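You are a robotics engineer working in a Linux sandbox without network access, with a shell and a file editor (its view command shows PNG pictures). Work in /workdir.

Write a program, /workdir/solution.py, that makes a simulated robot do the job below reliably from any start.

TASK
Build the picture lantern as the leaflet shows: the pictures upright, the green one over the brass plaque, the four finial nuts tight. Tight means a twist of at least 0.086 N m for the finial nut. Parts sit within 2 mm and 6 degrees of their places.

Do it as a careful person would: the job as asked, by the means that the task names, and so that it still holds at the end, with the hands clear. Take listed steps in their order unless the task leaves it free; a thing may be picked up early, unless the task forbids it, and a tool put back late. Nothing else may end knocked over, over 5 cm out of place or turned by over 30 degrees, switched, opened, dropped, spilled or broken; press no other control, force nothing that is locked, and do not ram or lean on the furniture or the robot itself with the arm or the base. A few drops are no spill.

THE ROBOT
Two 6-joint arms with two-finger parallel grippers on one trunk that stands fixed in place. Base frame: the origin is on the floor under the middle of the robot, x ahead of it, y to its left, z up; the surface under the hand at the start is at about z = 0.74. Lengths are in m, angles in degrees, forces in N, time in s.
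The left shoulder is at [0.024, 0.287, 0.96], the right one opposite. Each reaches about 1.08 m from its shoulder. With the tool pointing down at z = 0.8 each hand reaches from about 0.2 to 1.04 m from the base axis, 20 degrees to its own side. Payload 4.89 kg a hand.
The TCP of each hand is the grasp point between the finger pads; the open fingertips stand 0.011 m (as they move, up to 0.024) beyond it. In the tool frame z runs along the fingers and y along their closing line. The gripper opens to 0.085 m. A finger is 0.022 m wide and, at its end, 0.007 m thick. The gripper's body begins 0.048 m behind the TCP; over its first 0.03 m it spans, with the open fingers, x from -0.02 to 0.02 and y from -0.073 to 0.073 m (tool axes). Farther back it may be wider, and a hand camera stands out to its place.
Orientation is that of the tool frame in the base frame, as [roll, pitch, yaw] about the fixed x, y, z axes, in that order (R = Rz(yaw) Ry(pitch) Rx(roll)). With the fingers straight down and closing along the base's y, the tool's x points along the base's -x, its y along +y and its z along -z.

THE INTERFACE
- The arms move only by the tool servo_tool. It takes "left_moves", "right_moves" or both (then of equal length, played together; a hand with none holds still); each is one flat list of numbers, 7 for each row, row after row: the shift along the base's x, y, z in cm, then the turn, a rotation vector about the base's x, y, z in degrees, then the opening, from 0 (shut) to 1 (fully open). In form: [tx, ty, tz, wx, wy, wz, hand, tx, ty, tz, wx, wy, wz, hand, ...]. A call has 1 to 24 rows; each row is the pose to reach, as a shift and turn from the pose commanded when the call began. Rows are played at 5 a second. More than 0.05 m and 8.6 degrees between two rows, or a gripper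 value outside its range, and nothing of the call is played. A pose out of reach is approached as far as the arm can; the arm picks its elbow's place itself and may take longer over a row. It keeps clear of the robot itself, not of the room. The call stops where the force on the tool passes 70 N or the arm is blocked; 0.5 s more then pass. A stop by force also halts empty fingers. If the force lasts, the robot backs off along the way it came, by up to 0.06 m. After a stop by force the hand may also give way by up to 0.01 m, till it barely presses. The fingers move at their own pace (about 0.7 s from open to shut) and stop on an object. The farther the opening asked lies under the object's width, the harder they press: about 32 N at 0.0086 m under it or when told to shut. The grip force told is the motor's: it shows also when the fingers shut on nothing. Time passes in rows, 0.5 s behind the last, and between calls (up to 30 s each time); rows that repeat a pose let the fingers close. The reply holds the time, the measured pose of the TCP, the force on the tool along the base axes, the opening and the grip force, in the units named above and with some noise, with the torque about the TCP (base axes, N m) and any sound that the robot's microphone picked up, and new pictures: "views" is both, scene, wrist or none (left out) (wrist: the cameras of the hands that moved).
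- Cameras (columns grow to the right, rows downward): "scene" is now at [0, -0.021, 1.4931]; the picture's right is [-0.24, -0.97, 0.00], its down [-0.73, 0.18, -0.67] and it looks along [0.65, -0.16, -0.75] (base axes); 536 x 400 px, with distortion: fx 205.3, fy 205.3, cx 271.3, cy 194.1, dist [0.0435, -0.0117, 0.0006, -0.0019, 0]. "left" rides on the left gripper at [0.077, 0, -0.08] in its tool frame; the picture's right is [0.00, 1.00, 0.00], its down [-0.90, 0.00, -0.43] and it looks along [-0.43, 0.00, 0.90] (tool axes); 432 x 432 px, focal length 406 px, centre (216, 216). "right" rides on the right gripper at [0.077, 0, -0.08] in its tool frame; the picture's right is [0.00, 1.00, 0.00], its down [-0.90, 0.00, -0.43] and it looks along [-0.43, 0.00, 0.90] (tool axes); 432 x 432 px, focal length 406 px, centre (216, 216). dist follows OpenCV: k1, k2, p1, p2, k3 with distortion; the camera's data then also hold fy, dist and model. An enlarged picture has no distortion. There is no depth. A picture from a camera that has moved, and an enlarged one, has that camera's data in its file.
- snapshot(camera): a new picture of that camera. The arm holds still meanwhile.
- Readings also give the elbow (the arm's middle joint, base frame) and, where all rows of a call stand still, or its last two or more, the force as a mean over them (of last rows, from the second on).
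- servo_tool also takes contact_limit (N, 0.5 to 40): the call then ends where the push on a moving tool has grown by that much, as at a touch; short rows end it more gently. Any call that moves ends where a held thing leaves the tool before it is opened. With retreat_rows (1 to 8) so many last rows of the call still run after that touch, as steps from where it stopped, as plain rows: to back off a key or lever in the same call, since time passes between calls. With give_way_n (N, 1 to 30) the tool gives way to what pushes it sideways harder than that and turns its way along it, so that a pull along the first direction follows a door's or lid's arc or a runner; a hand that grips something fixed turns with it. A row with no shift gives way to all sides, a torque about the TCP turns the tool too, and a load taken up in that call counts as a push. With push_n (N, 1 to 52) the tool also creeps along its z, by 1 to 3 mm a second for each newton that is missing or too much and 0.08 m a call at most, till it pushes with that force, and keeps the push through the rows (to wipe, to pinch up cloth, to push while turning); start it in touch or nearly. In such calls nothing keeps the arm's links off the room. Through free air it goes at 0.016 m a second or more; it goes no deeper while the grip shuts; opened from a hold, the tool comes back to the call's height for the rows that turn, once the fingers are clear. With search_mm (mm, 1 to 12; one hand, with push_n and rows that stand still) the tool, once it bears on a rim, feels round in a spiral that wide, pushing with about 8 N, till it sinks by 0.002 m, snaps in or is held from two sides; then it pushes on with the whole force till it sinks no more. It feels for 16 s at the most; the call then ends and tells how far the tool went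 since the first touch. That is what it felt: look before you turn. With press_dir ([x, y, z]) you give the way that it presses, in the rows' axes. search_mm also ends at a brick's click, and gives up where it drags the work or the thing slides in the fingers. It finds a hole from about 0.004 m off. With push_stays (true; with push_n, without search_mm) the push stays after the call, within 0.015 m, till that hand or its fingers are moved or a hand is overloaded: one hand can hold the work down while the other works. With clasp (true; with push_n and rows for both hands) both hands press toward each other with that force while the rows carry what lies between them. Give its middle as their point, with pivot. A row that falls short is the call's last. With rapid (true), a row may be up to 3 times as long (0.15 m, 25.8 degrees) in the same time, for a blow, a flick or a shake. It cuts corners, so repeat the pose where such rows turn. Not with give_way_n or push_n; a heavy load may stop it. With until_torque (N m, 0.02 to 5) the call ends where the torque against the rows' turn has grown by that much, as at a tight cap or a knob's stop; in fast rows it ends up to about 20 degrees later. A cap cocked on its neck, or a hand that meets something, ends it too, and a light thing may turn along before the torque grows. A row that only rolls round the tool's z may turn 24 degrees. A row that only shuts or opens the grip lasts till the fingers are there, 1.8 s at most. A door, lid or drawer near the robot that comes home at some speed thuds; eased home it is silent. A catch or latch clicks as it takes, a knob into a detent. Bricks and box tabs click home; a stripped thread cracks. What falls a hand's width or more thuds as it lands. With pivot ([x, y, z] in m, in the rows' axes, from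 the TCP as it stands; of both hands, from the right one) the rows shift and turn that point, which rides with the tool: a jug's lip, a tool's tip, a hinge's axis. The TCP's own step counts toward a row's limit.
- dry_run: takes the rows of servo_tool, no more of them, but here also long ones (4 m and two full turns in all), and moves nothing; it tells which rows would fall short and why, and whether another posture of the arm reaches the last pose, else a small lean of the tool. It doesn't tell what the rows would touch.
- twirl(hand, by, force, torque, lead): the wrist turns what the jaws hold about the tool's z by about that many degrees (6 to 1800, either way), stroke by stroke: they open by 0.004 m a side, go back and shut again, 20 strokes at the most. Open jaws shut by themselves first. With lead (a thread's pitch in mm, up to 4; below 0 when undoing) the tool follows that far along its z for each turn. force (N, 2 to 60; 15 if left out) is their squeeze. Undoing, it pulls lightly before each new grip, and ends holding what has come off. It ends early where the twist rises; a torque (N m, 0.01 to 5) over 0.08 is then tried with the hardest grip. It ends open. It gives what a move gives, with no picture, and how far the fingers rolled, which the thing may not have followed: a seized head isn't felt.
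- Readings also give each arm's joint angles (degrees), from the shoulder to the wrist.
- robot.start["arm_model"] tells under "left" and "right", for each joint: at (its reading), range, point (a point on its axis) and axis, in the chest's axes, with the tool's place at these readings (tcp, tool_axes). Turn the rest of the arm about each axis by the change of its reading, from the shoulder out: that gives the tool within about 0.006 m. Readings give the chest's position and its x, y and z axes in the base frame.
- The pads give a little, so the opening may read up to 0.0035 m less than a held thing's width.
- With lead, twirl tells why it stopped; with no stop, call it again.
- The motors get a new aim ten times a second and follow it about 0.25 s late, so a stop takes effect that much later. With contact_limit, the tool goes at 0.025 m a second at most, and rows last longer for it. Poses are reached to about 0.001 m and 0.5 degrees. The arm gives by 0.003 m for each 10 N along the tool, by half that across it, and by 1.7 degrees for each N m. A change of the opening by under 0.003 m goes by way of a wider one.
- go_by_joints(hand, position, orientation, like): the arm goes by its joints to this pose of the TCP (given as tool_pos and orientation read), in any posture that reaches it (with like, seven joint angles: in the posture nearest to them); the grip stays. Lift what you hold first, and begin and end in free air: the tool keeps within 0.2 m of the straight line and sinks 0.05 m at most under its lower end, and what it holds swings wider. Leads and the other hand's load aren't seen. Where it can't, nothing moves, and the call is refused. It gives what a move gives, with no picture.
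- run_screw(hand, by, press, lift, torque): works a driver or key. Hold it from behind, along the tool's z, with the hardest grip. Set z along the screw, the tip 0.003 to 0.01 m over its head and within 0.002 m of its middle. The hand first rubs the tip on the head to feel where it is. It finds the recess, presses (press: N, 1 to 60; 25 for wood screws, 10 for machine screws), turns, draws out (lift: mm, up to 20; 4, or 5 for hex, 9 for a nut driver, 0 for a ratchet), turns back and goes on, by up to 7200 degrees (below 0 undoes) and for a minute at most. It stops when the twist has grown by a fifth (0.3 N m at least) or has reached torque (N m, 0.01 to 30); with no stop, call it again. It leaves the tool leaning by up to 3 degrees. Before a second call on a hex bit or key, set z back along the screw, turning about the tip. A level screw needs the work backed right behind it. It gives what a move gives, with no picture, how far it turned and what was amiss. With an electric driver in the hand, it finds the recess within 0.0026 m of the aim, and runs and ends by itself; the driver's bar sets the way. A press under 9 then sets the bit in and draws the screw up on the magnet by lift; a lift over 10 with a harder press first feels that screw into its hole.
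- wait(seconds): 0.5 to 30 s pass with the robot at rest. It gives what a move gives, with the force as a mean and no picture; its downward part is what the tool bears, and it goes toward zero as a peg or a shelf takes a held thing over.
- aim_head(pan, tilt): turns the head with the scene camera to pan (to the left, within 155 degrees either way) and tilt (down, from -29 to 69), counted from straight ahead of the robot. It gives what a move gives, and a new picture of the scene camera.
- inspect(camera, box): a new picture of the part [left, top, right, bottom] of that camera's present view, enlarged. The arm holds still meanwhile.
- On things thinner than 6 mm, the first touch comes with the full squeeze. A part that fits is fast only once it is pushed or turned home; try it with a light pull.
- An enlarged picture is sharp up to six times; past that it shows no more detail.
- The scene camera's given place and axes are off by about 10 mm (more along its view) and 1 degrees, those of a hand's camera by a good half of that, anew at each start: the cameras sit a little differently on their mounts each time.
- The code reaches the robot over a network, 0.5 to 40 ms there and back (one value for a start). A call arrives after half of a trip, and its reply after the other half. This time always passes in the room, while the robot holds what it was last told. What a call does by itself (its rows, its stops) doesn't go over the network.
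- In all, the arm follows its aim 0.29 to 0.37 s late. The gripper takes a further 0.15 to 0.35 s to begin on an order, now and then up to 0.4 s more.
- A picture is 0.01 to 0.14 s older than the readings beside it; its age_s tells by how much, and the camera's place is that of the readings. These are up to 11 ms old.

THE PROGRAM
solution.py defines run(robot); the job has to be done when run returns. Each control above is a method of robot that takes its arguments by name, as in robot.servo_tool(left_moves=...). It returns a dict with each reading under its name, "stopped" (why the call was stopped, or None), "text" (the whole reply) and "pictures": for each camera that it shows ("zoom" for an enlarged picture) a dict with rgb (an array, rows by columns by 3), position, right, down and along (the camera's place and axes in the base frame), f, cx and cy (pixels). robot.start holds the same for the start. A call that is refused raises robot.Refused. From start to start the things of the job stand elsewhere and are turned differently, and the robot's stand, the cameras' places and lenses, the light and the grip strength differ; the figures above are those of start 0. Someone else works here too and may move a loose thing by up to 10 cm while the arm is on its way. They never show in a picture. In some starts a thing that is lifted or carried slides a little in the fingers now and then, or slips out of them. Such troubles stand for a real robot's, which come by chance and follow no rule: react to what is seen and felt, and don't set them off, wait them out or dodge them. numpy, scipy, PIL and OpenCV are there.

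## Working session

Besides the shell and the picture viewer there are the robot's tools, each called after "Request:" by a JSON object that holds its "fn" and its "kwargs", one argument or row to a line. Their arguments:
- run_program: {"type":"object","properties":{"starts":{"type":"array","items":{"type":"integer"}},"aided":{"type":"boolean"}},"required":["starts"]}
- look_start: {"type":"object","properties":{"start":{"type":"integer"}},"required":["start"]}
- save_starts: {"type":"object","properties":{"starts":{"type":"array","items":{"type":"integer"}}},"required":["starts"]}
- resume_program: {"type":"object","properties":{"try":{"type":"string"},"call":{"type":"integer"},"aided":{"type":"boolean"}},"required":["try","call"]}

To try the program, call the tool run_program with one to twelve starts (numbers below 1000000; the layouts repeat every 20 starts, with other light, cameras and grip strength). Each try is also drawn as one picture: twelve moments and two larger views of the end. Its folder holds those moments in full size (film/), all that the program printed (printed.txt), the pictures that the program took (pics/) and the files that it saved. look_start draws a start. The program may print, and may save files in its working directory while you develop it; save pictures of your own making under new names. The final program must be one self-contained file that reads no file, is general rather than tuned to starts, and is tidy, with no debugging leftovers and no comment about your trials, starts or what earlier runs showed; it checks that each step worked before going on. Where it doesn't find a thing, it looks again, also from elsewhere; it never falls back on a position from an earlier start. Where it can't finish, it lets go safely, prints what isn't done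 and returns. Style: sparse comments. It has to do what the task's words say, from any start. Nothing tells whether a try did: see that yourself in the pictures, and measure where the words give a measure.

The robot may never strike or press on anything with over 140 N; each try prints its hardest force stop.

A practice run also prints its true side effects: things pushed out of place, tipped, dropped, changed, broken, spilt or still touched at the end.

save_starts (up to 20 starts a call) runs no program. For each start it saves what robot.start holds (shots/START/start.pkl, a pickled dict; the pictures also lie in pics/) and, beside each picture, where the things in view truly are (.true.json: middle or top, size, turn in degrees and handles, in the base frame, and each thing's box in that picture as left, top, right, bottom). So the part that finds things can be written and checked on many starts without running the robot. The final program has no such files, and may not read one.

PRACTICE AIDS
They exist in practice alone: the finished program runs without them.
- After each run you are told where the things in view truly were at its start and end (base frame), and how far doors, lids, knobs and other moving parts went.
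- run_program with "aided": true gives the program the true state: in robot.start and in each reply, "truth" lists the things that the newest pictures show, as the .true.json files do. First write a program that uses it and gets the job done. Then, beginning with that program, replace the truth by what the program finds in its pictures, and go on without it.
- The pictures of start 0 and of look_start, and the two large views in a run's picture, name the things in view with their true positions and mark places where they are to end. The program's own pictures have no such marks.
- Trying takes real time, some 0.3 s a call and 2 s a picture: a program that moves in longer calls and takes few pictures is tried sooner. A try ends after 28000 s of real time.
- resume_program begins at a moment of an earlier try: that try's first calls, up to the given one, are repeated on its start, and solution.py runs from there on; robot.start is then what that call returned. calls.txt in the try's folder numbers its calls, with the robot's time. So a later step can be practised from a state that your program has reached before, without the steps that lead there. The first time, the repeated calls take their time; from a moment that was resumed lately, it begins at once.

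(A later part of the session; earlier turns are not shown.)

View /workdir/tmp/sheet0.png

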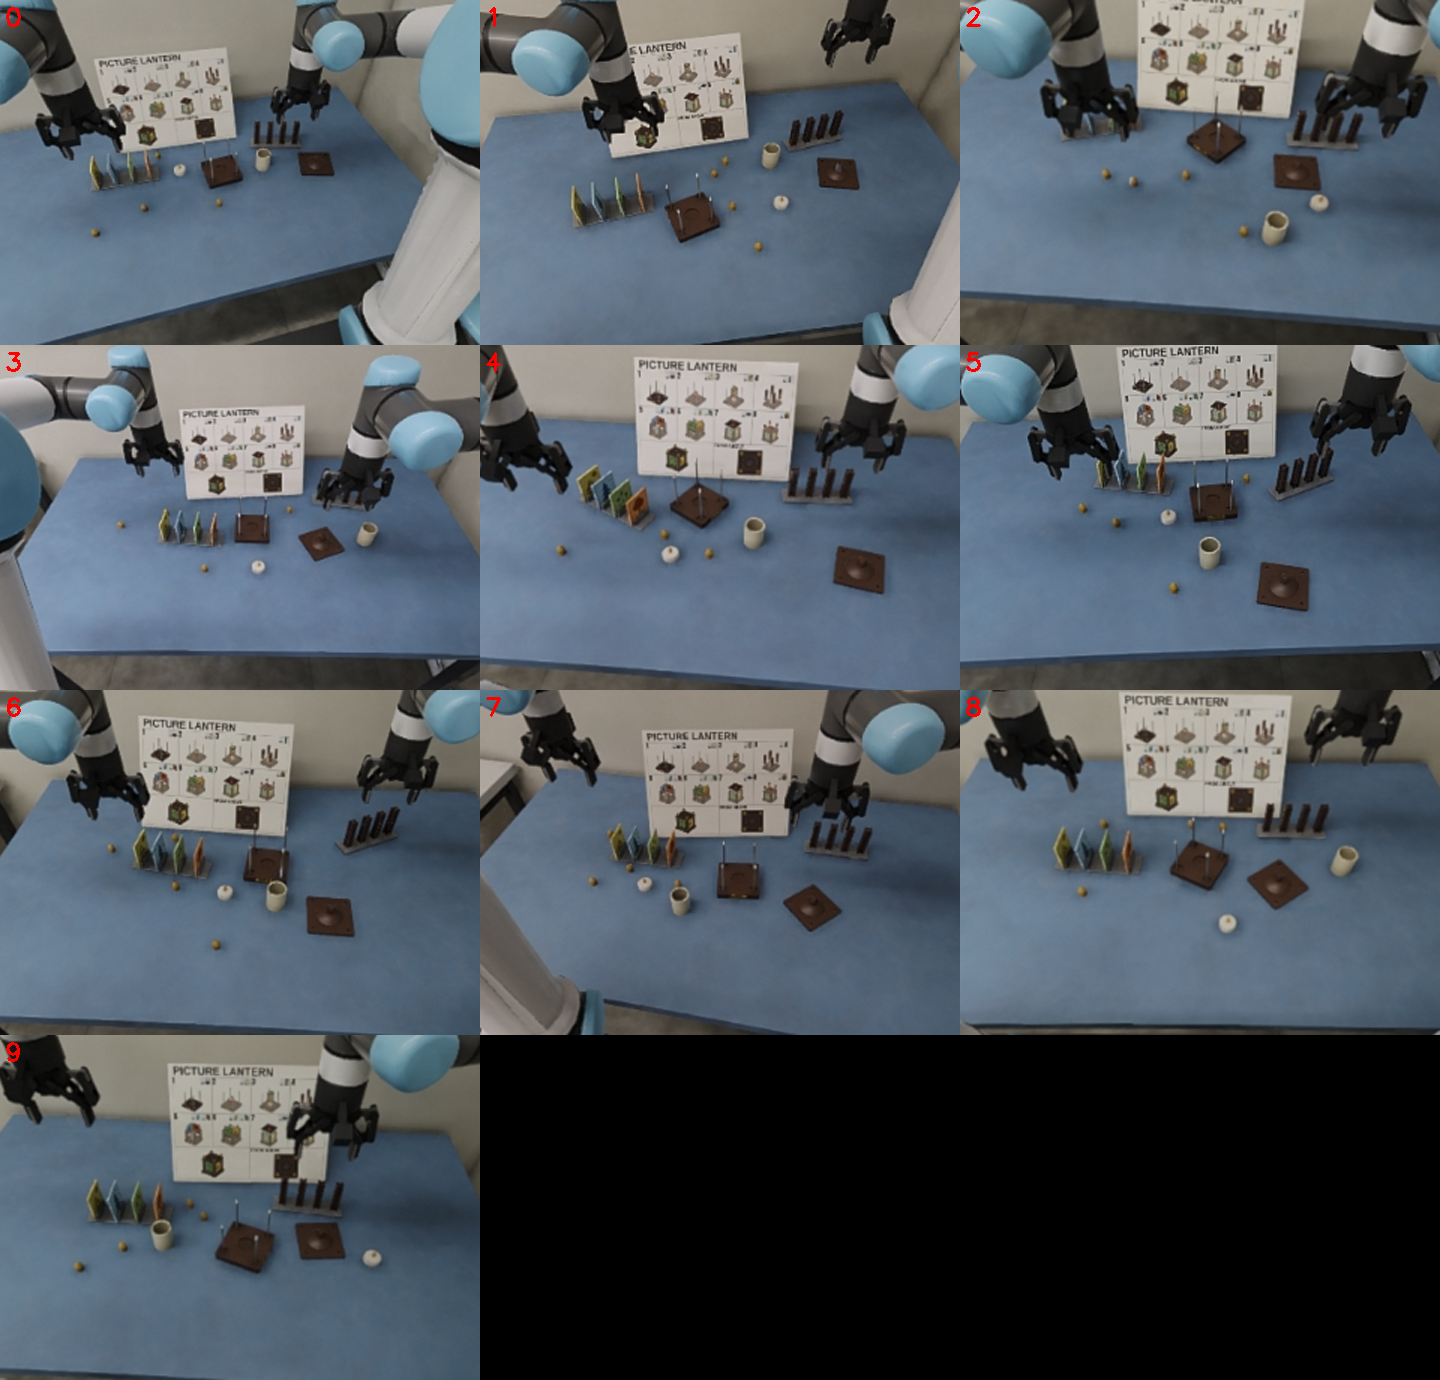

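View /workdir/tmp/sheet1.png

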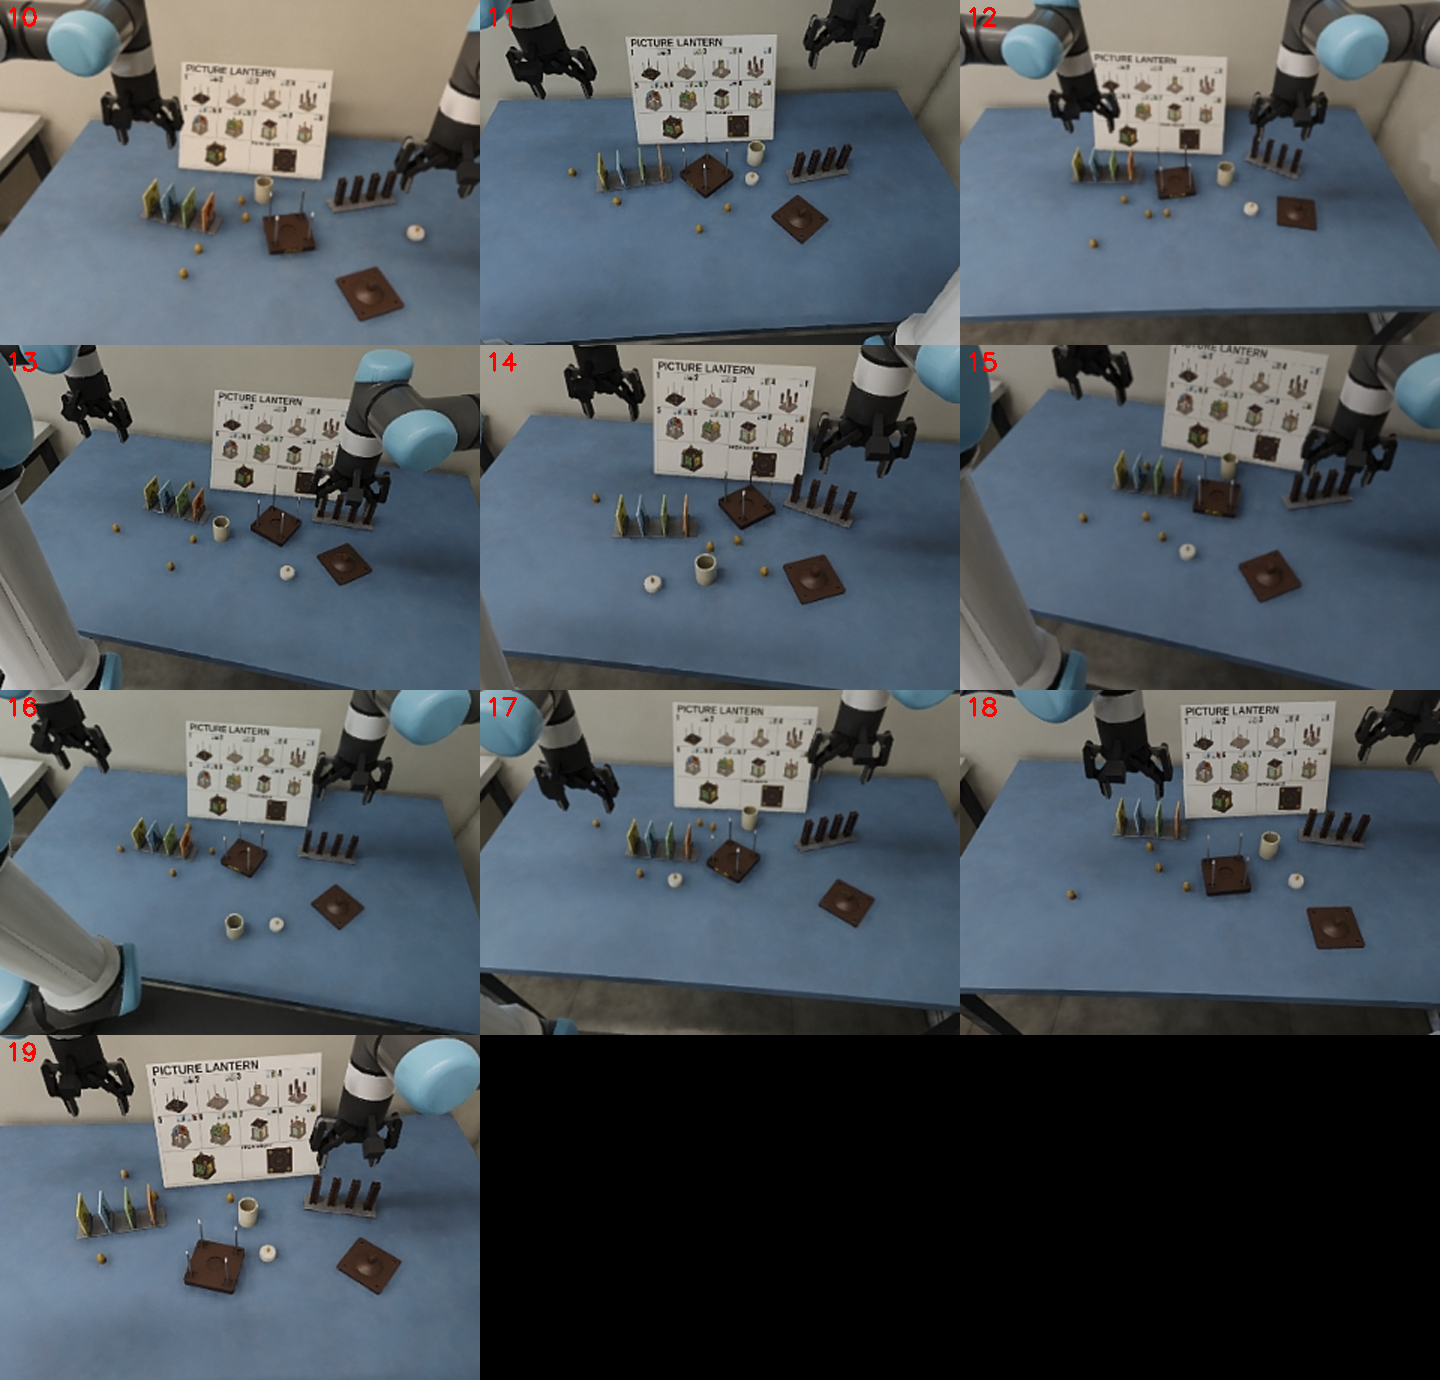

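```bash
cd /workdir; cat > solution.py <<'E'
import numpy as np, pickle
from scipy.spatial.transform import Rotation as Rot
def run(robot):
    out=[]
    for name,box in [('leaf',[170,95,270,170]),('l1',[175,105,220,135]),('l2',[220,100,265,130]),('l3',[178,128,223,165]),('l4',[220,122,268,162])]:
        pass
    r=robot.servo_tool(left_moves=sum([[0,3*i,1*i,0,0,0,1] for i in range(1,9)],[]), right_moves=sum([[-1*i,-2*i,1*i,0,0,0,1] for i in range(1,9)],[]), views='scene')
    print(r['text'])
    print(r.keys())
    for box in [[170,95,270,170],[165,160,225,205],[235,150,295,200],[270,140,340,195]]:
        r=robot.inspect(camera='scene',box=box)
        print(r['text'])
        print({k:(v if k!='rgb' else v.shape) for k,v in r['pictures']['zoom'].items()})
E
```

```text
(no output)
```

Request:
{"fn": "run_program", "kwargs": {
  "starts": [0],
  "aided": true
}}

```text
start 0: the program ran to its end; ended at 2 s after 5 calls; force stops 0; side effects: none; picture: runs/003_start0/film.png
truly, at the start (base frame, m): lantern base middle [0.696, -0.139, 0.799], turned 6.0 degrees; battery tea light middle [0.736, -0.007, 0.758], turned 159.0 degrees; diffuser tube middle [0.695, -0.279, 0.77], turned -143.0 degrees; corner post middle [0.809, -0.29, 0.792], turned -104.0 degrees; corner post middle [0.798, -0.334, 0.792], turned -104.0 degrees; corner post middle [0.787, -0.378, 0.792], turned -104.0 degrees; corner post middle [0.776, -0.421, 0.792], turned -104.0 degrees; spring panel middle [0.747, 0.137, 0.786], turned 0.0 degrees; summer panel middle [0.747, 0.241, 0.786], turned 0.0 degrees; autumn panel middle [0.746, 0.085, 0.786], turned 0.0 degrees; winter panel middle [0.747, 0.192, 0.786], turned 0.0 degrees; lantern roof middle [0.66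, -0.456, 0.76], turned 75.0 degrees; finial nut middle [0.823, 0.057, 0.752], turned 150.0 degrees; finial nut middle [0.55, 0.245, 0.752], turned 144.0 degrees; finial nut middle [0.605, 0.112, 0.752], turned 136.0 degrees; peg board middle [0.792, -0.356, 0.755], turned -104.0 degrees
truly, at the end (base frame, m): lantern base middle [0.696, -0.139, 0.799], turned 6.0 degrees; battery tea light middle [0.736, -0.007, 0.758], turned 159.0 degrees; diffuser tube middle [0.695, -0.279, 0.77], turned -143.0 degrees; corner post middle [0.809, -0.29, 0.792], turned -104.0 degrees; corner post middle [0.798, -0.334, 0.792], turned -104.0 degrees; corner post middle [0.787, -0.378, 0.792], turned -104.0 degrees; corner post middle [0.776, -0.421, 0.792], turned -104.0 degrees; spring panel middle [0.747, 0.137, 0.786], turned 0.0 degrees; summer panel middle [0.747, 0.241, 0.786], turned 0.0 degrees; autumn panel middle [0.746, 0.085, 0.786], turned 0.0 degrees; winter panel middle [0.747, 0.192, 0.786], turned 0.0 degrees; lantern roof middle [0.66, -0.456, 0.76], turned 75.0 degrees; finial nut middle [0.823, 0.057, 0.752], turned 150.0 degrees; finial nut middle [0.55, 0.245, 0.752], turned 144.0 degrees; finial nut middle [0.605, 0.112, 0.752], turned 136.0 degrees; peg board middle [0.792, -0.356, 0.755], turned -104.0 degrees
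grip_width: 0.0854
left_finger_force: 0.0
left_joint angles: [-12.8, -4.2, 0.0, 97.7, 93.5, 89.8, -12.8]
left_elbow: [0.0325, 0.4062, 1.3845]
right_tool_pos: [0.5233, -0.493, 1.0711]
right_orientation: [179.9, 0.1, -180.0]
right_force: [-0.9, -0.5, -0.1]
right_ft_torque: [0.05, 0.0, 0.0]
right_grip_width: 0.0854
right_finger_force: 0.1
right_joint angles: [-25.6, -4.9, 0.0, 105.2, 100.4, 89.9, -25.6]
right_elbow: [0.0297, -0.398, 1.3824]
left joints allow a turn about the tool's z of: [160.0, -180.0]
right joints allow a turn about the tool's z of: [200.0, -150.0]
chest position: [0.0002, -0.0001, 0.9601]
chest axes: [[1.0, 0.0, 0.0], [0.0, 1.0, 0.0001], [0.0, -0.0001, 1.0]]
head pan, tilt: [-13.7, 48.3]
dict_keys(['stopped', 'text', 'time_s', 'left_tool_pos', 'left_orientation', 'left_force', 'left_ft_torque', 'left_grip_width', 'left_finger_force', 'left_joint angles', 'left_elbow', 'right_tool_pos', 'right_orientation', 'right_force', 'right_ft_torque', 'right_grip_width', 'right_finger_force', 'right_joint angles', 'right_elbow', "left joints allow a turn about the tool's z of", "right joints allow a turn about the tool's z of", 'chest position', 'chest axes', 'head pan, tilt', 'truth', 'pictures'])
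5.32 times; it has an f, cx and cy of its own
{'position': array([ 0.    , -0.021 ,  1.4931]), 'right': array([-0.2373, -0.9714,  0.    ]), 'down': array([-0.7255,  0.1772, -0.665 ]), 'along': array([ 0.646 , -0.1578, -0.7469]), 'f': 1091.8, 'cx': 536.9, 'cy': 522.5, 'age_s': 0.049, 'rgb': (396, 536, 3)}
8.82 times; it has an f, cx and cy of its own
{'position': array([-1.0000e-04, -2.1000e-02,  1.4931e+00]), 'right': array([-0.2373, -0.9714,  0.    ]), 'down': array([-0.7255,  0.1772, -0.665 ]), 'along': array([ 0.646 , -0.1578, -0.7469]), 'f': 1810.5, 'cx': 933.5, 'cy': 299.5, 'age_s': 0.036, 'rgb': (396, 536, 3)}
7.92 times; it has an f, cx and cy of its own
{'position': array([-1.0000e-04, -2.0900e-02,  1.4931e+00]), 'right': array([-2.373e-01, -9.714e-01,  1.000e-04]), 'down': array([-0.7255,  0.1772, -0.665 ]), 'along': array([ 0.646 , -0.1578, -0.7468]), 'f': 1626.3, 'cx': 317.4, 'cy': 348.9, 'age_s': 0.032, 'rgb': (396, 536, 3)}
7.21 times; it has an f, cx and cy of its own
{'position': array([-1.0000e-04, -2.0900e-02,  1.4931e+00]), 'right': array([-2.373e-01, -9.714e-01,  1.000e-04]), 'down': array([-0.7255,  0.1772, -0.665 ]), 'along': array([ 0.646 , -0.1578, -0.7468]), 'f': 1480.4, 'cx': 25.6, 'cy': 389.1, 'age_s': 0.052, 'rgb': (396, 536, 3)}
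```

```bash
cd /workdir; ls runs/003_start0 runs/003_start0/pics; cat runs/003_start0/calls.txt; python3 -c "
import cv2,glob,numpy as np
f=sorted(glob.glob('runs/003_start0/pics/*zoom*.png'))
I=[cv2.resize(cv2.imread(x),None,fx=1.5,fy=1.5,interpolation=cv2.INTER_CUBIC) for x in f]
cv2.imwrite('tmp/a.png',np.vstack([np.hstack(I[:2]),np.hstack(I[2:])]))"
```

```text
runs/003_start0:
calls.txt
film
film.png
pics
printed.txt
solution.py

runs/003_start0/pics:
000_left.json
000_left.png
000_right.json
000_right.png
000_scene.json
000_scene.png
001_scene.json
001_scene.png
002_zoom.json
002_zoom.png
003_zoom.json
003_zoom.png
004_zoom.json
004_zoom.png
005_zoom.json
005_zoom.png
1 2.3 s servo_tool
2 2.3 s inspect
3 2.3 s inspect
4 2.3 s inspect
5 2.4 s inspect
```

View /workdir/tmp/a.png

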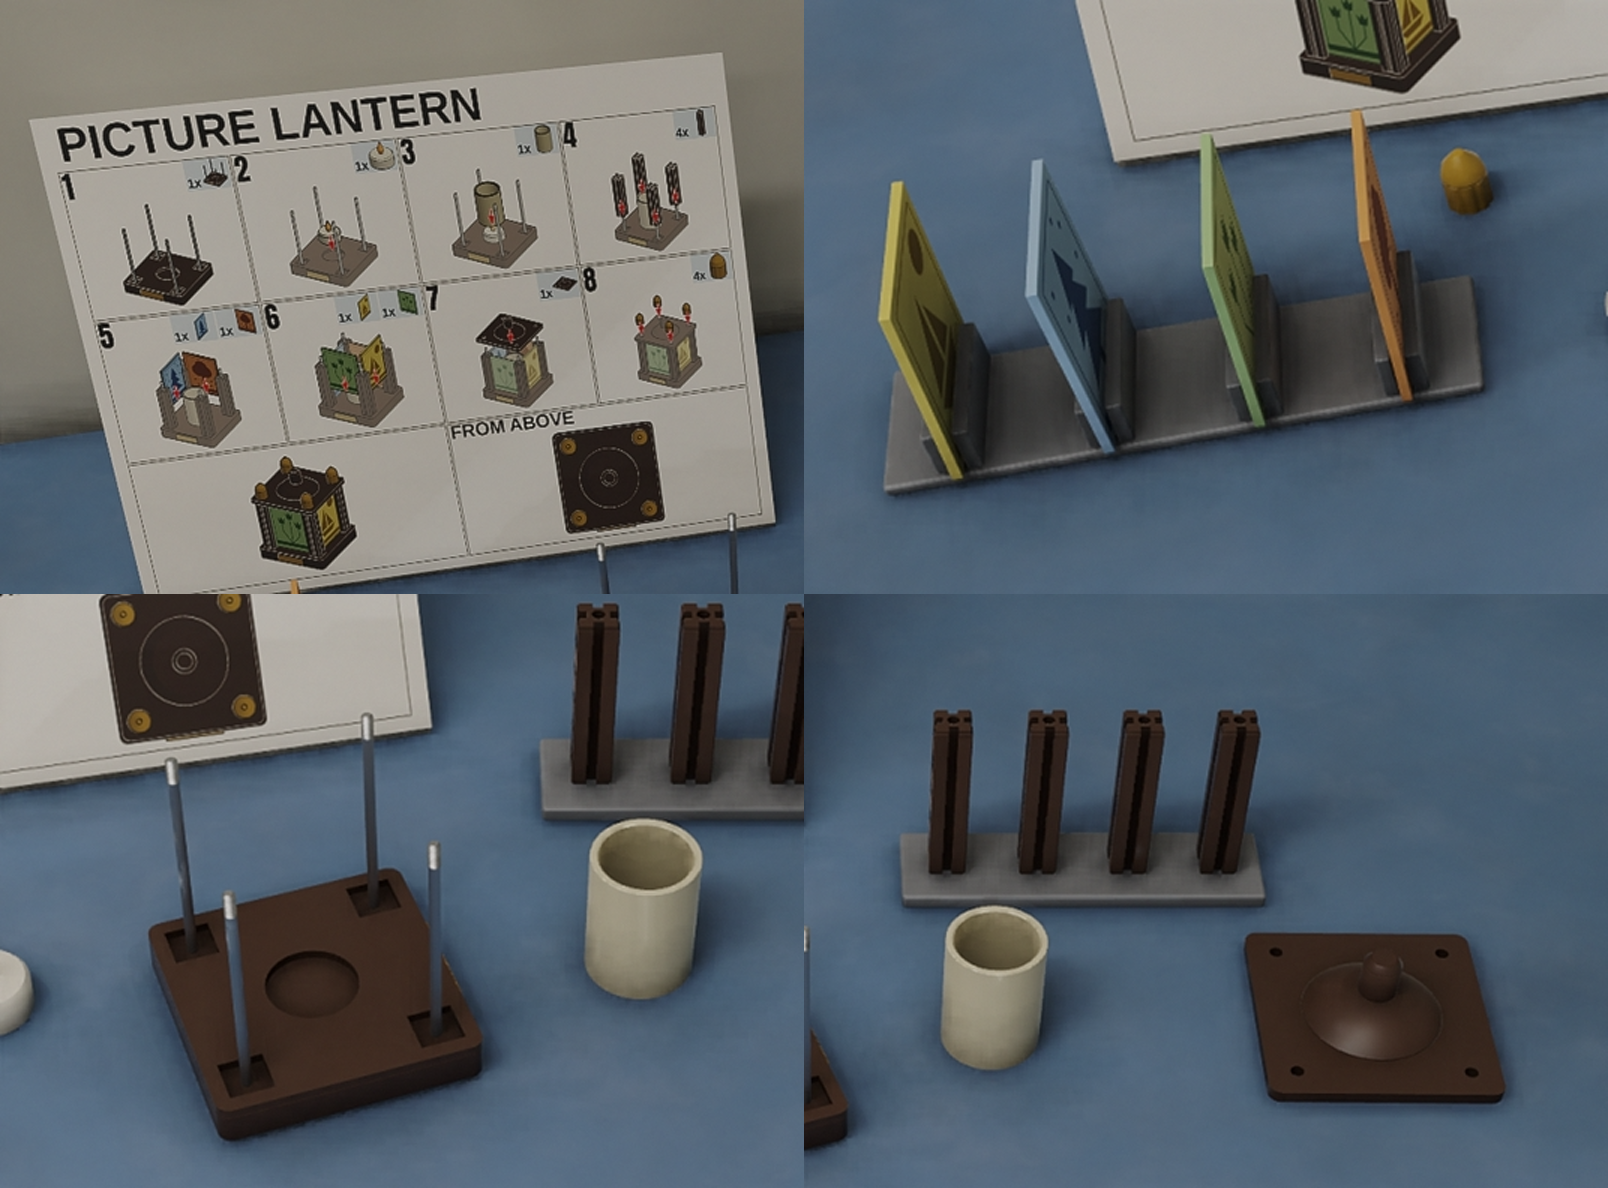

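View /workdir/runs/003_start0/film.png

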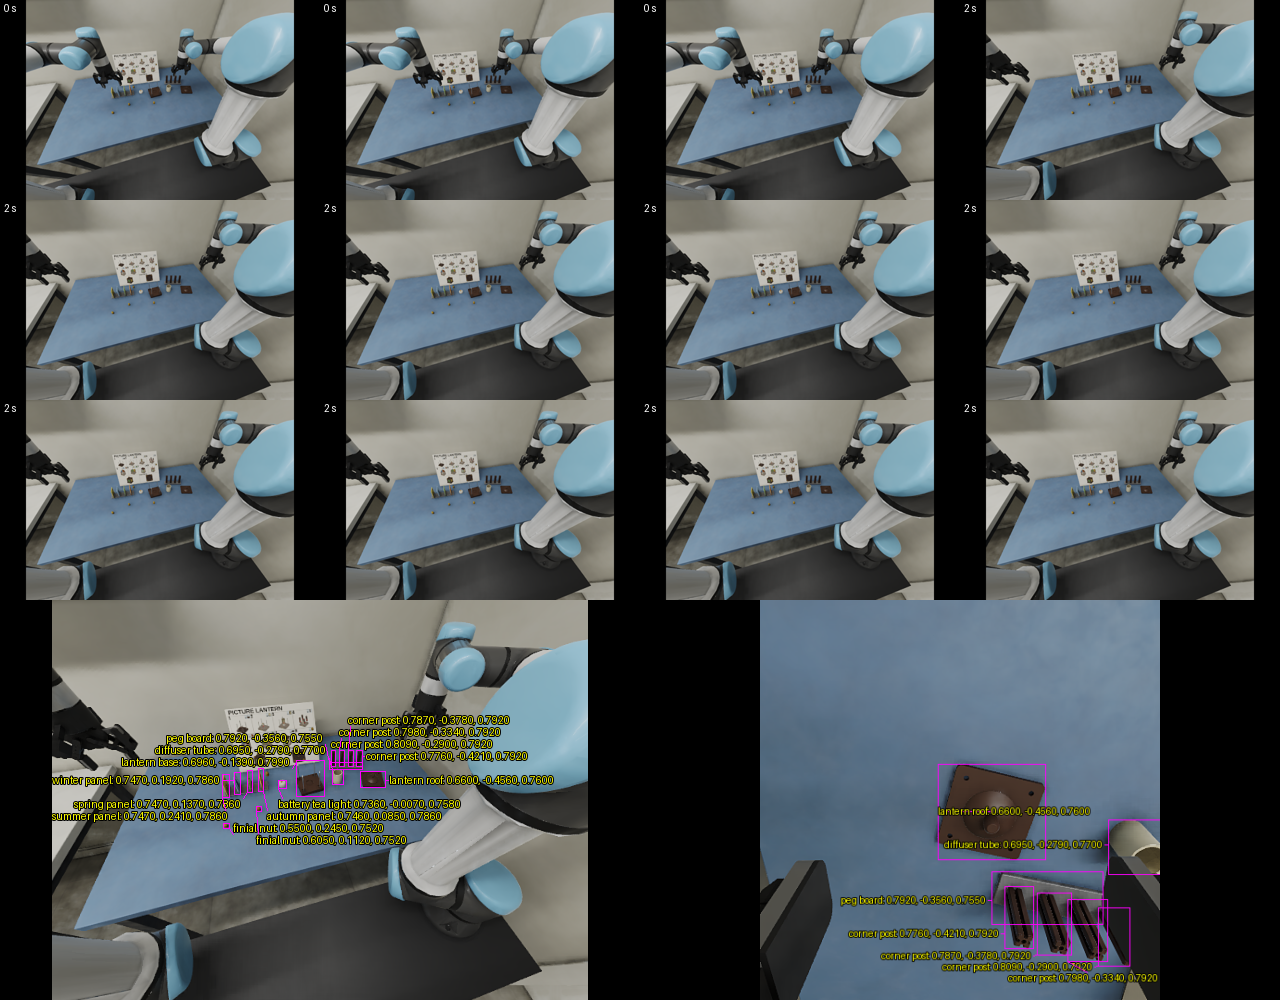

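```bash
cd /workdir; mkdir -p dev; cat > dev/mlib.py <<'E'
import numpy as np, pickle
from scipy.spatial.transform import Rotation as Rot
CAMP=np.array([0.077,0,-0.08]); CAMA=np.array([-0.43,0,0.903])
def down(yaw,tilt=0,roll=0):
    return Rot.from_euler('z',yaw,degrees=True).as_matrix()@Rot.from_euler('yx',[tilt,roll],degrees=True).as_matrix()@np.diag([-1.,1,-1])
class B:
    def __init__(s,robot):
        s.r=robot; s.last=robot.start; s.op={'left':1,'right':1}; s.log=[]
    def pose(s,h):
        return np.array(s.last[h+'_tool_pos']),Rot.from_euler('xyz',s.last[h+'_orientation'],degrees=True).as_matrix()
    def call(s,name,**k):
        r=getattr(s.r,name)(**k)
        if 'left_tool_pos' in r: s.last=r
        if r.get('stopped'): print('STOP',name,r['stopped'])
        return r
    def move(s,h,p,R=None,op=None,step=0.04,hold=2,**k):
        p0,R0=s.pose(h)
        if R is None: R=R0
        if op is not None: s.op[h]=op
        d=np.array(p)-p0; w=Rot.from_matrix(R@R0.T).as_rotvec(degrees=True)
        n=int(max(np.linalg.norm(d)/step,np.linalg.norm(w)/8,0))+1
        if n+hold>24:
            s.move(h,p0+d/2,Rot.from_rotvec(w/2,degrees=True).as_matrix()@R0,step=step,hold=0)
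            return s.move(h,p,R,step=step,hold=hold,**k)
        rows=[]
        for i in list(range(1,n+1))+[n]*hold: rows+=list(d*100*i/n)+list(w*i/n)+[s.op[h]]
        return s.call('servo_tool',**{h+'_moves':[float(x) for x in rows]},**k)
    def look(s,h,P,d,yaw,tilt=0,size=0.1,tag='',roll=0,full=False):
        R=down(yaw,tilt,roll); p=np.array(P)-R@(CAMP+CAMA*d)
        r=s.move(h,p,R,hold=3,views='wrist' if full else 'none')
        print(tag,'target',p.round(4),'got',s.pose(h)[0],s.last[h+'_orientation'])
        if full: s.log.append((tag+'_full',h,r['pictures'][h],s.pose(h)))
        return s.zoom(h,d,size,tag)
    def zoom(s,h,d,size,tag):
        w=min(215,max(36,406*size/d/2))
        r=s.r.inspect(camera=h,box=[216-w,216-w,216+w,216+w])
        s.log.append((tag,h,r['pictures']['zoom'],s.pose(h)))
        return r
    def save(s,name): pickle.dump(s.log,open(name,'wb'))
E
cat dev/mlib.py > solution.py; cat >> solution.py <<'E'
def run(robot):
    b=B(robot)
    T={}
    for t in robot.start['truth']['things'] if isinstance(robot.start['truth'],dict) else robot.start['truth']:
        T.setdefault(t['name'],[]).append(t)
    print(robot.start['truth'].__class__)
    b.move('left',[0.45,0.45,1.05])
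    for i in range(3):
        r=b.call('wait',seconds=0.5); print(r['left_tool_pos'],r['left_orientation'])
    c=lambda n,i=0:np.array(T[n][i]['centre'])
    h='right'
    P=c('lantern roof')
    for yaw,tilt,d in [(0,0,0.25),(75,0,0.25),(-75,0,0.25),(0,25,0.25),(-15,-30,0.3),(0,0,0.34)]:
        b.look(h,P,d,yaw,tilt,0.16,'roof',full=(yaw==0 and tilt==0))
    P=c('corner post',1); P[2]=0.836
    b.look(h,P,0.2,-14,25,0.035,'posttop')
    b.look(h,P,0.2,-14,0,0.035,'posttop')
    P[2]=0.79
    b.look(h,P,0.26,-14,-20,0.12,'post')
    b.look(h,P,0.26,40,0,0.22,'post')
    P=c('diffuser tube')
    b.look(h,P,0.26,0,25,0.08,'tube')
    b.look(h,P,0.26,0,-15,0.09,'tube')
    P=c('lantern base')
    for yaw,tilt,d in [(6,0,0.3),(6,25,0.3),(96,0,0.3),(96,-25,0.3),(50,0,0.3),(-60,0,0.3)]:
        b.look(h,P,d,yaw,tilt,0.19,'base')
    b.look(h,P+Rot.from_euler('z',6,degrees=True).apply([-0.042,-0.042,0.052]),0.2,6,-20,0.035,'rodtip')
    b.look(h,P+Rot.from_euler('z',6,degrees=True).apply([-0.042,-0.042,-0.04]),0.27,6,0,0.05,'pocket')
    b.move(h,[0.45,-0.45,1.05],down(0))
    h='left'
    P=c('battery tea light')
    for yaw,tilt,d in [(0,25,0.25),(0,-25,0.25),(-70,0,0.25)]:
        b.look(h,P,d,yaw,tilt,0.06,'light')
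    P=c('finial nut',1)
    for yaw,tilt,d in [(0,25,0.2),(0,-35,0.2),(-70,0,0.2),(70,0,0.2)]:
        b.look(h,P,d,yaw,tilt,0.035,'nut')
    P=c('winter panel'); P[1]-=0.025
    for yaw,tilt,d in [(0,25,0.3),(0,0,0.3),(-70,-20,0.3),(70,-20,0.3)]:
        b.look(h,P,d,yaw,tilt,0.25,'rack')
    b.look(h,c('summer panel'),0.26,-90,-25,0.12,'panel')
    b.move(h,[0.55,0.3,1.05],down(0))
    b.look(h,[0.93,0.02,0.83],0.3,0,-35,0.3,'leaflet')
    for box in [[0,60,216,276],[216,60,432,276],[0,200,216,416],[216,200,432,416]]:
        r=robot.inspect(camera=h,box=box); b.log.append(('leaf',h,r['pictures']['zoom'],b.pose(h)))
    b.save('explore1.pkl')
E
```

```text
(no output)
```

Request:
{"fn": "run_program", "kwargs": {
  "starts": [0],
  "aided": true
}}

```text
start 0: the program ran to its end; ended at 114 s after 76 calls; force stops 0; side effects: none; picture: runs/004_start0/film.png
truly, at the start (base frame, m): lantern base middle [0.696, -0.139, 0.799], turned 6.0 degrees; battery tea light middle [0.736, -0.007, 0.758], turned 159.0 degrees; diffuser tube middle [0.695, -0.279, 0.77], turned -143.0 degrees; corner post middle [0.809, -0.29, 0.792], turned -104.0 degrees; corner post middle [0.798, -0.334, 0.792], turned -104.0 degrees; corner post middle [0.787, -0.378, 0.792], turned -104.0 degrees; corner post middle [0.776, -0.421, 0.792], turned -104.0 degrees; spring panel middle [0.747, 0.137, 0.786], turned 0.0 degrees; summer panel middle [0.747, 0.241, 0.786], turned 0.0 degrees; autumn panel middle [0.746, 0.085, 0.786], turned 0.0 degrees; winter panel middle [0.747, 0.192, 0.786], turned 0.0 degrees; lantern roof middle [0.66, -0.456, 0.76], turned 75.0 degrees; finial nut middle [0.823, 0.057, 0.752], turned 150.0 degrees; finial nut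 middle [0.55, 0.245, 0.752], turned 144.0 degrees; finial nut middle [0.605, 0.112, 0.752], turned 136.0 degrees; peg board middle [0.792, -0.356, 0.755], turned -104.0 degrees
truly, at the end (base frame, m): lantern base middle [0.696, -0.139, 0.799], turned 6.0 degrees; battery tea light middle [0.736, -0.007, 0.758], turned 159.0 degrees; diffuser tube middle [0.695, -0.279, 0.77], turned -143.0 degrees; corner post middle [0.809, -0.29, 0.792], turned -104.0 degrees; corner post middle [0.798, -0.334, 0.792], turned -104.0 degrees; corner post middle [0.787, -0.378, 0.792], turned -104.0 degrees; corner post middle [0.776, -0.421, 0.792], turned -104.0 degrees; spring panel middle [0.747, 0.137, 0.786], turned 0.0 degrees; summer panel middle [0.747, 0.241, 0.786], turned 0.0 degrees; autumn panel middle [0.746, 0.085, 0.786], turned 0.0 degrees; winter panel middle [0.747, 0.192, 0.786], turned 0.0 degrees; lantern roof middle [0.66, -0.456, 0.76], turned 75.0 degrees; finial nut middle [0.823, 0.057, 0.752], turned 150.0 degrees; finial nut middle [0.55, 0.245, 0.752], turned 144.0 degrees; finial nut middle [0.605, 0.112, 0.752], turned 136.0 degrees; leaflet middle [0.963, -0.022, 0.873], turned -92.0 degrees
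0.4198  0.8972] [-179.9, 30.2, 164.9]
roof target [ 0.5908 -0.456   0.987 ] got [ 0.5908 -0.4543  0.9876] [-179.8, -0.1, 180.0]
posttop target [ 0.8313 -0.3423  0.931 ] got [ 0.8315 -0.3442  0.9294] [-180.0, -25.0, 166.0]
posttop target [ 0.7893 -0.3318  0.9366] got [ 0.7902 -0.3307  0.9391] [179.9, 0.3, 166.0]
post target [ 0.7149 -0.3133  0.9235] got [ 0.7127 -0.3139  0.9238] [-179.9, 19.7, 166.1]
post target [ 0.7713 -0.3564  0.9448] got [ 0.7731 -0.3571  0.9443] [-180.0, 0.0, -140.1]
tube target [ 0.7289 -0.279   0.925 ] got [ 0.7285 -0.2782  0.9252] [179.8, -25.0, -180.0]
tube target [ 0.6213 -0.279   0.9105] got [ 0.6215 -0.2793  0.9107] [-179.6, 15.2, -180.0]
base target [ 0.6443 -0.1444  0.9899] got [ 0.6453 -0.141   0.9891] [179.7, -0.3, -174.1]
base target [ 0.7294 -0.1355  0.994 ] got [ 0.7283 -0.1381  0.9944] [-179.9, -24.6, -174.1]
base target [ 0.7014 -0.1907  0.9899] got [ 0.7021 -0.1915  0.9894] [180.0, -0.3, -83.7]
base target [ 0.7094 -0.2661  0.95  ] got [ 0.7087 -0.2661  0.95  ] [-179.7, 25.0, -83.9]
base target [ 0.6626 -0.1788  0.9899] got [ 0.663  -0.1779  0.9902] [179.8, 0.3, -129.9]
base target [ 0.67   -0.094   0.9899] got [ 0.6702 -0.0937  0.9901] [179.9, -0.2, 119.8]
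rodtip target [ 0.616  -0.1896  0.9425] got [ 0.6166 -0.1899  0.9421] [179.9, 20.2, -174.3]
pocket target [ 0.6197 -0.1892  0.9228] got [ 0.6197 -0.19    0.9224] [-180.0, -0.2, -173.9]
light target [ 0.77  -0.007  0.903] got [0.7568 0.0146 0.912 ] [-179.8, -23.5, 179.8]
light target [ 0.6468 -0.007   0.8772] got [ 0.6468 -0.0056  0.8764] [-179.9, 24.9, -179.5]
light target [0.7256 0.0217 0.9038] got [0.7249 0.0212 0.9037] [-179.8, -0.1, 110.0]
nut target [0.5844 0.245  0.847 ] got [0.5843 0.2453 0.8475] [180.0, -24.9, 179.8]
nut target [0.4849 0.245  0.8292] got [0.4845 0.2442 0.8291] [-180.0, 34.9, 180.0]
nut target [0.5469 0.2535 0.8526] got [0.547  0.2542 0.8528] [179.9, 0.1, 109.8]
nut target [0.5469 0.2365 0.8526] got [0.547  0.2352 0.8518] [-179.9, -0.2, -109.9]
rack target [0.7805 0.167  0.981 ] got [0.781  0.1678 0.9811] [-179.9, -24.9, 179.9]
rack target [0.695  0.167  0.9769] got [0.6947 0.1669 0.9767] [179.9, -0.1, 180.0]
rack target [0.708  0.2743 0.9476] got [0.7084 0.275  0.9493] [180.0, 20.1, 110.0]
rack target [0.708  0.0597 0.9476] got [0.7083 0.0596 0.9458] [179.8, 20.0, -110.1]
panel target [0.747  0.338  0.9116] got [0.7464 0.337  0.9126] [-179.8, 25.0, 90.4]
leaflet target [0.7779 0.02   0.9566] got [0.7792 0.0211 0.9557] [-179.4, 34.9, -179.4]
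```

```bash
cd /workdir; head -20 runs/004_start0/printed.txt; ls runs/004_start0; cat > dev/sheet.py <<'E'
import sys,pickle,cv2,numpy as np
def sheet(ims,out,cols=3,scale=1.0,labels=None):
    I=[]
    for i,im in enumerate(ims):
        im=cv2.resize(np.ascontiguousarray(im),(int(432*scale),int(432*scale)),interpolation=cv2.INTER_CUBIC if scale>=1 else cv2.INTER_AREA)
        cv2.putText(im,str(labels[i] if labels else i),(5,20),0,0.6,(255,255,0),2); I.append(im)
    while len(I)%cols: I.append(I[0]*0)
    cv2.imwrite(out,np.vstack([np.hstack(I[i:i+cols]) for i in range(0,len(I),cols)])[:,:,::-1])
if __name__=='__main__':
    L=pickle.load(open(sys.argv[1],'rb')); idx=eval(sys.argv[2])
    sheet([L[i][2]['rgb'] for i in idx],'tmp/a.png',int(sys.argv[3]),float(sys.argv[4]),[f'{i} {L[i][0]}' for i in idx])
E
python3 dev/sheet.py runs/004_start0/explore1.pkl "range(0,16)" 4 1.0; cp tmp/a.png tmp/b.png;  python3 dev/sheet.py runs/004_start0/explore1.pkl "range(16,36)" 4 1.0
```

```text
<class 'list'>
[0.4487, 0.4499, 1.0473] [180.0, 0.0, 180.0]
[0.4487, 0.4499, 1.0473] [180.0, 0.0, 180.0]
[0.4487, 0.4499, 1.0473] [180.0, 0.0, 180.0]
roof target [ 0.6295 -0.456   0.9058] got [ 0.631  -0.4563  0.9057] [-180.0, 0.0, -180.0]
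roof target [ 0.6521 -0.4855  0.9058] got [ 0.6516 -0.4857  0.9065] [179.8, 0.0, -104.9]
roof target [ 0.6521 -0.4265  0.9058] got [ 0.6513 -0.4259  0.9051] [-179.6, 0.1, 105.1]
roof target [ 0.694 -0.456  0.905] got [ 0.6931 -0.4568  0.9059] [179.6, -25.3, 179.8]
roof target [ 0.5243 -0.4196  0.8993] got [ 0.5238 -0.4198  0.8972] [-179.9, 30.2, 164.9]
roof target [ 0.5908 -0.456   0.987 ] got [ 0.5908 -0.4543  0.9876] [-179.8, -0.1, 180.0]
posttop target [ 0.8313 -0.3423  0.931 ] got [ 0.8315 -0.3442  0.9294] [-180.0, -25.0, 166.0]
posttop target [ 0.7893 -0.3318  0.9366] got [ 0.7902 -0.3307  0.9391] [179.9, 0.3, 166.0]
post target [ 0.7149 -0.3133  0.9235] got [ 0.7127 -0.3139  0.9238] [-179.9, 19.7, 166.1]
post target [ 0.7713 -0.3564  0.9448] got [ 0.7731 -0.3571  0.9443] [-180.0, 0.0, -140.1]
tube target [ 0.7289 -0.279   0.925 ] got [ 0.7285 -0.2782  0.9252] [179.8, -25.0, -180.0]
tube target [ 0.6213 -0.279   0.9105] got [ 0.6215 -0.2793  0.9107] [-179.6, 15.2, -180.0]
base target [ 0.6443 -0.1444  0.9899] got [ 0.6453 -0.141   0.9891] [179.7, -0.3, -174.1]
base target [ 0.7294 -0.1355  0.994 ] got [ 0.7283 -0.1381  0.9944] [-179.9, -24.6, -174.1]
base target [ 0.7014 -0.1907  0.9899] got [ 0.7021 -0.1915  0.9894] [180.0, -0.3, -83.7]
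base target [ 0.7094 -0.2661  0.95  ] got [ 0.7087 -0.2661  0.95  ] [-179.7, 25.0, -83.9]
calls.txt
explore1.pkl
film
film.png
pics
printed.txt
solution.py
```

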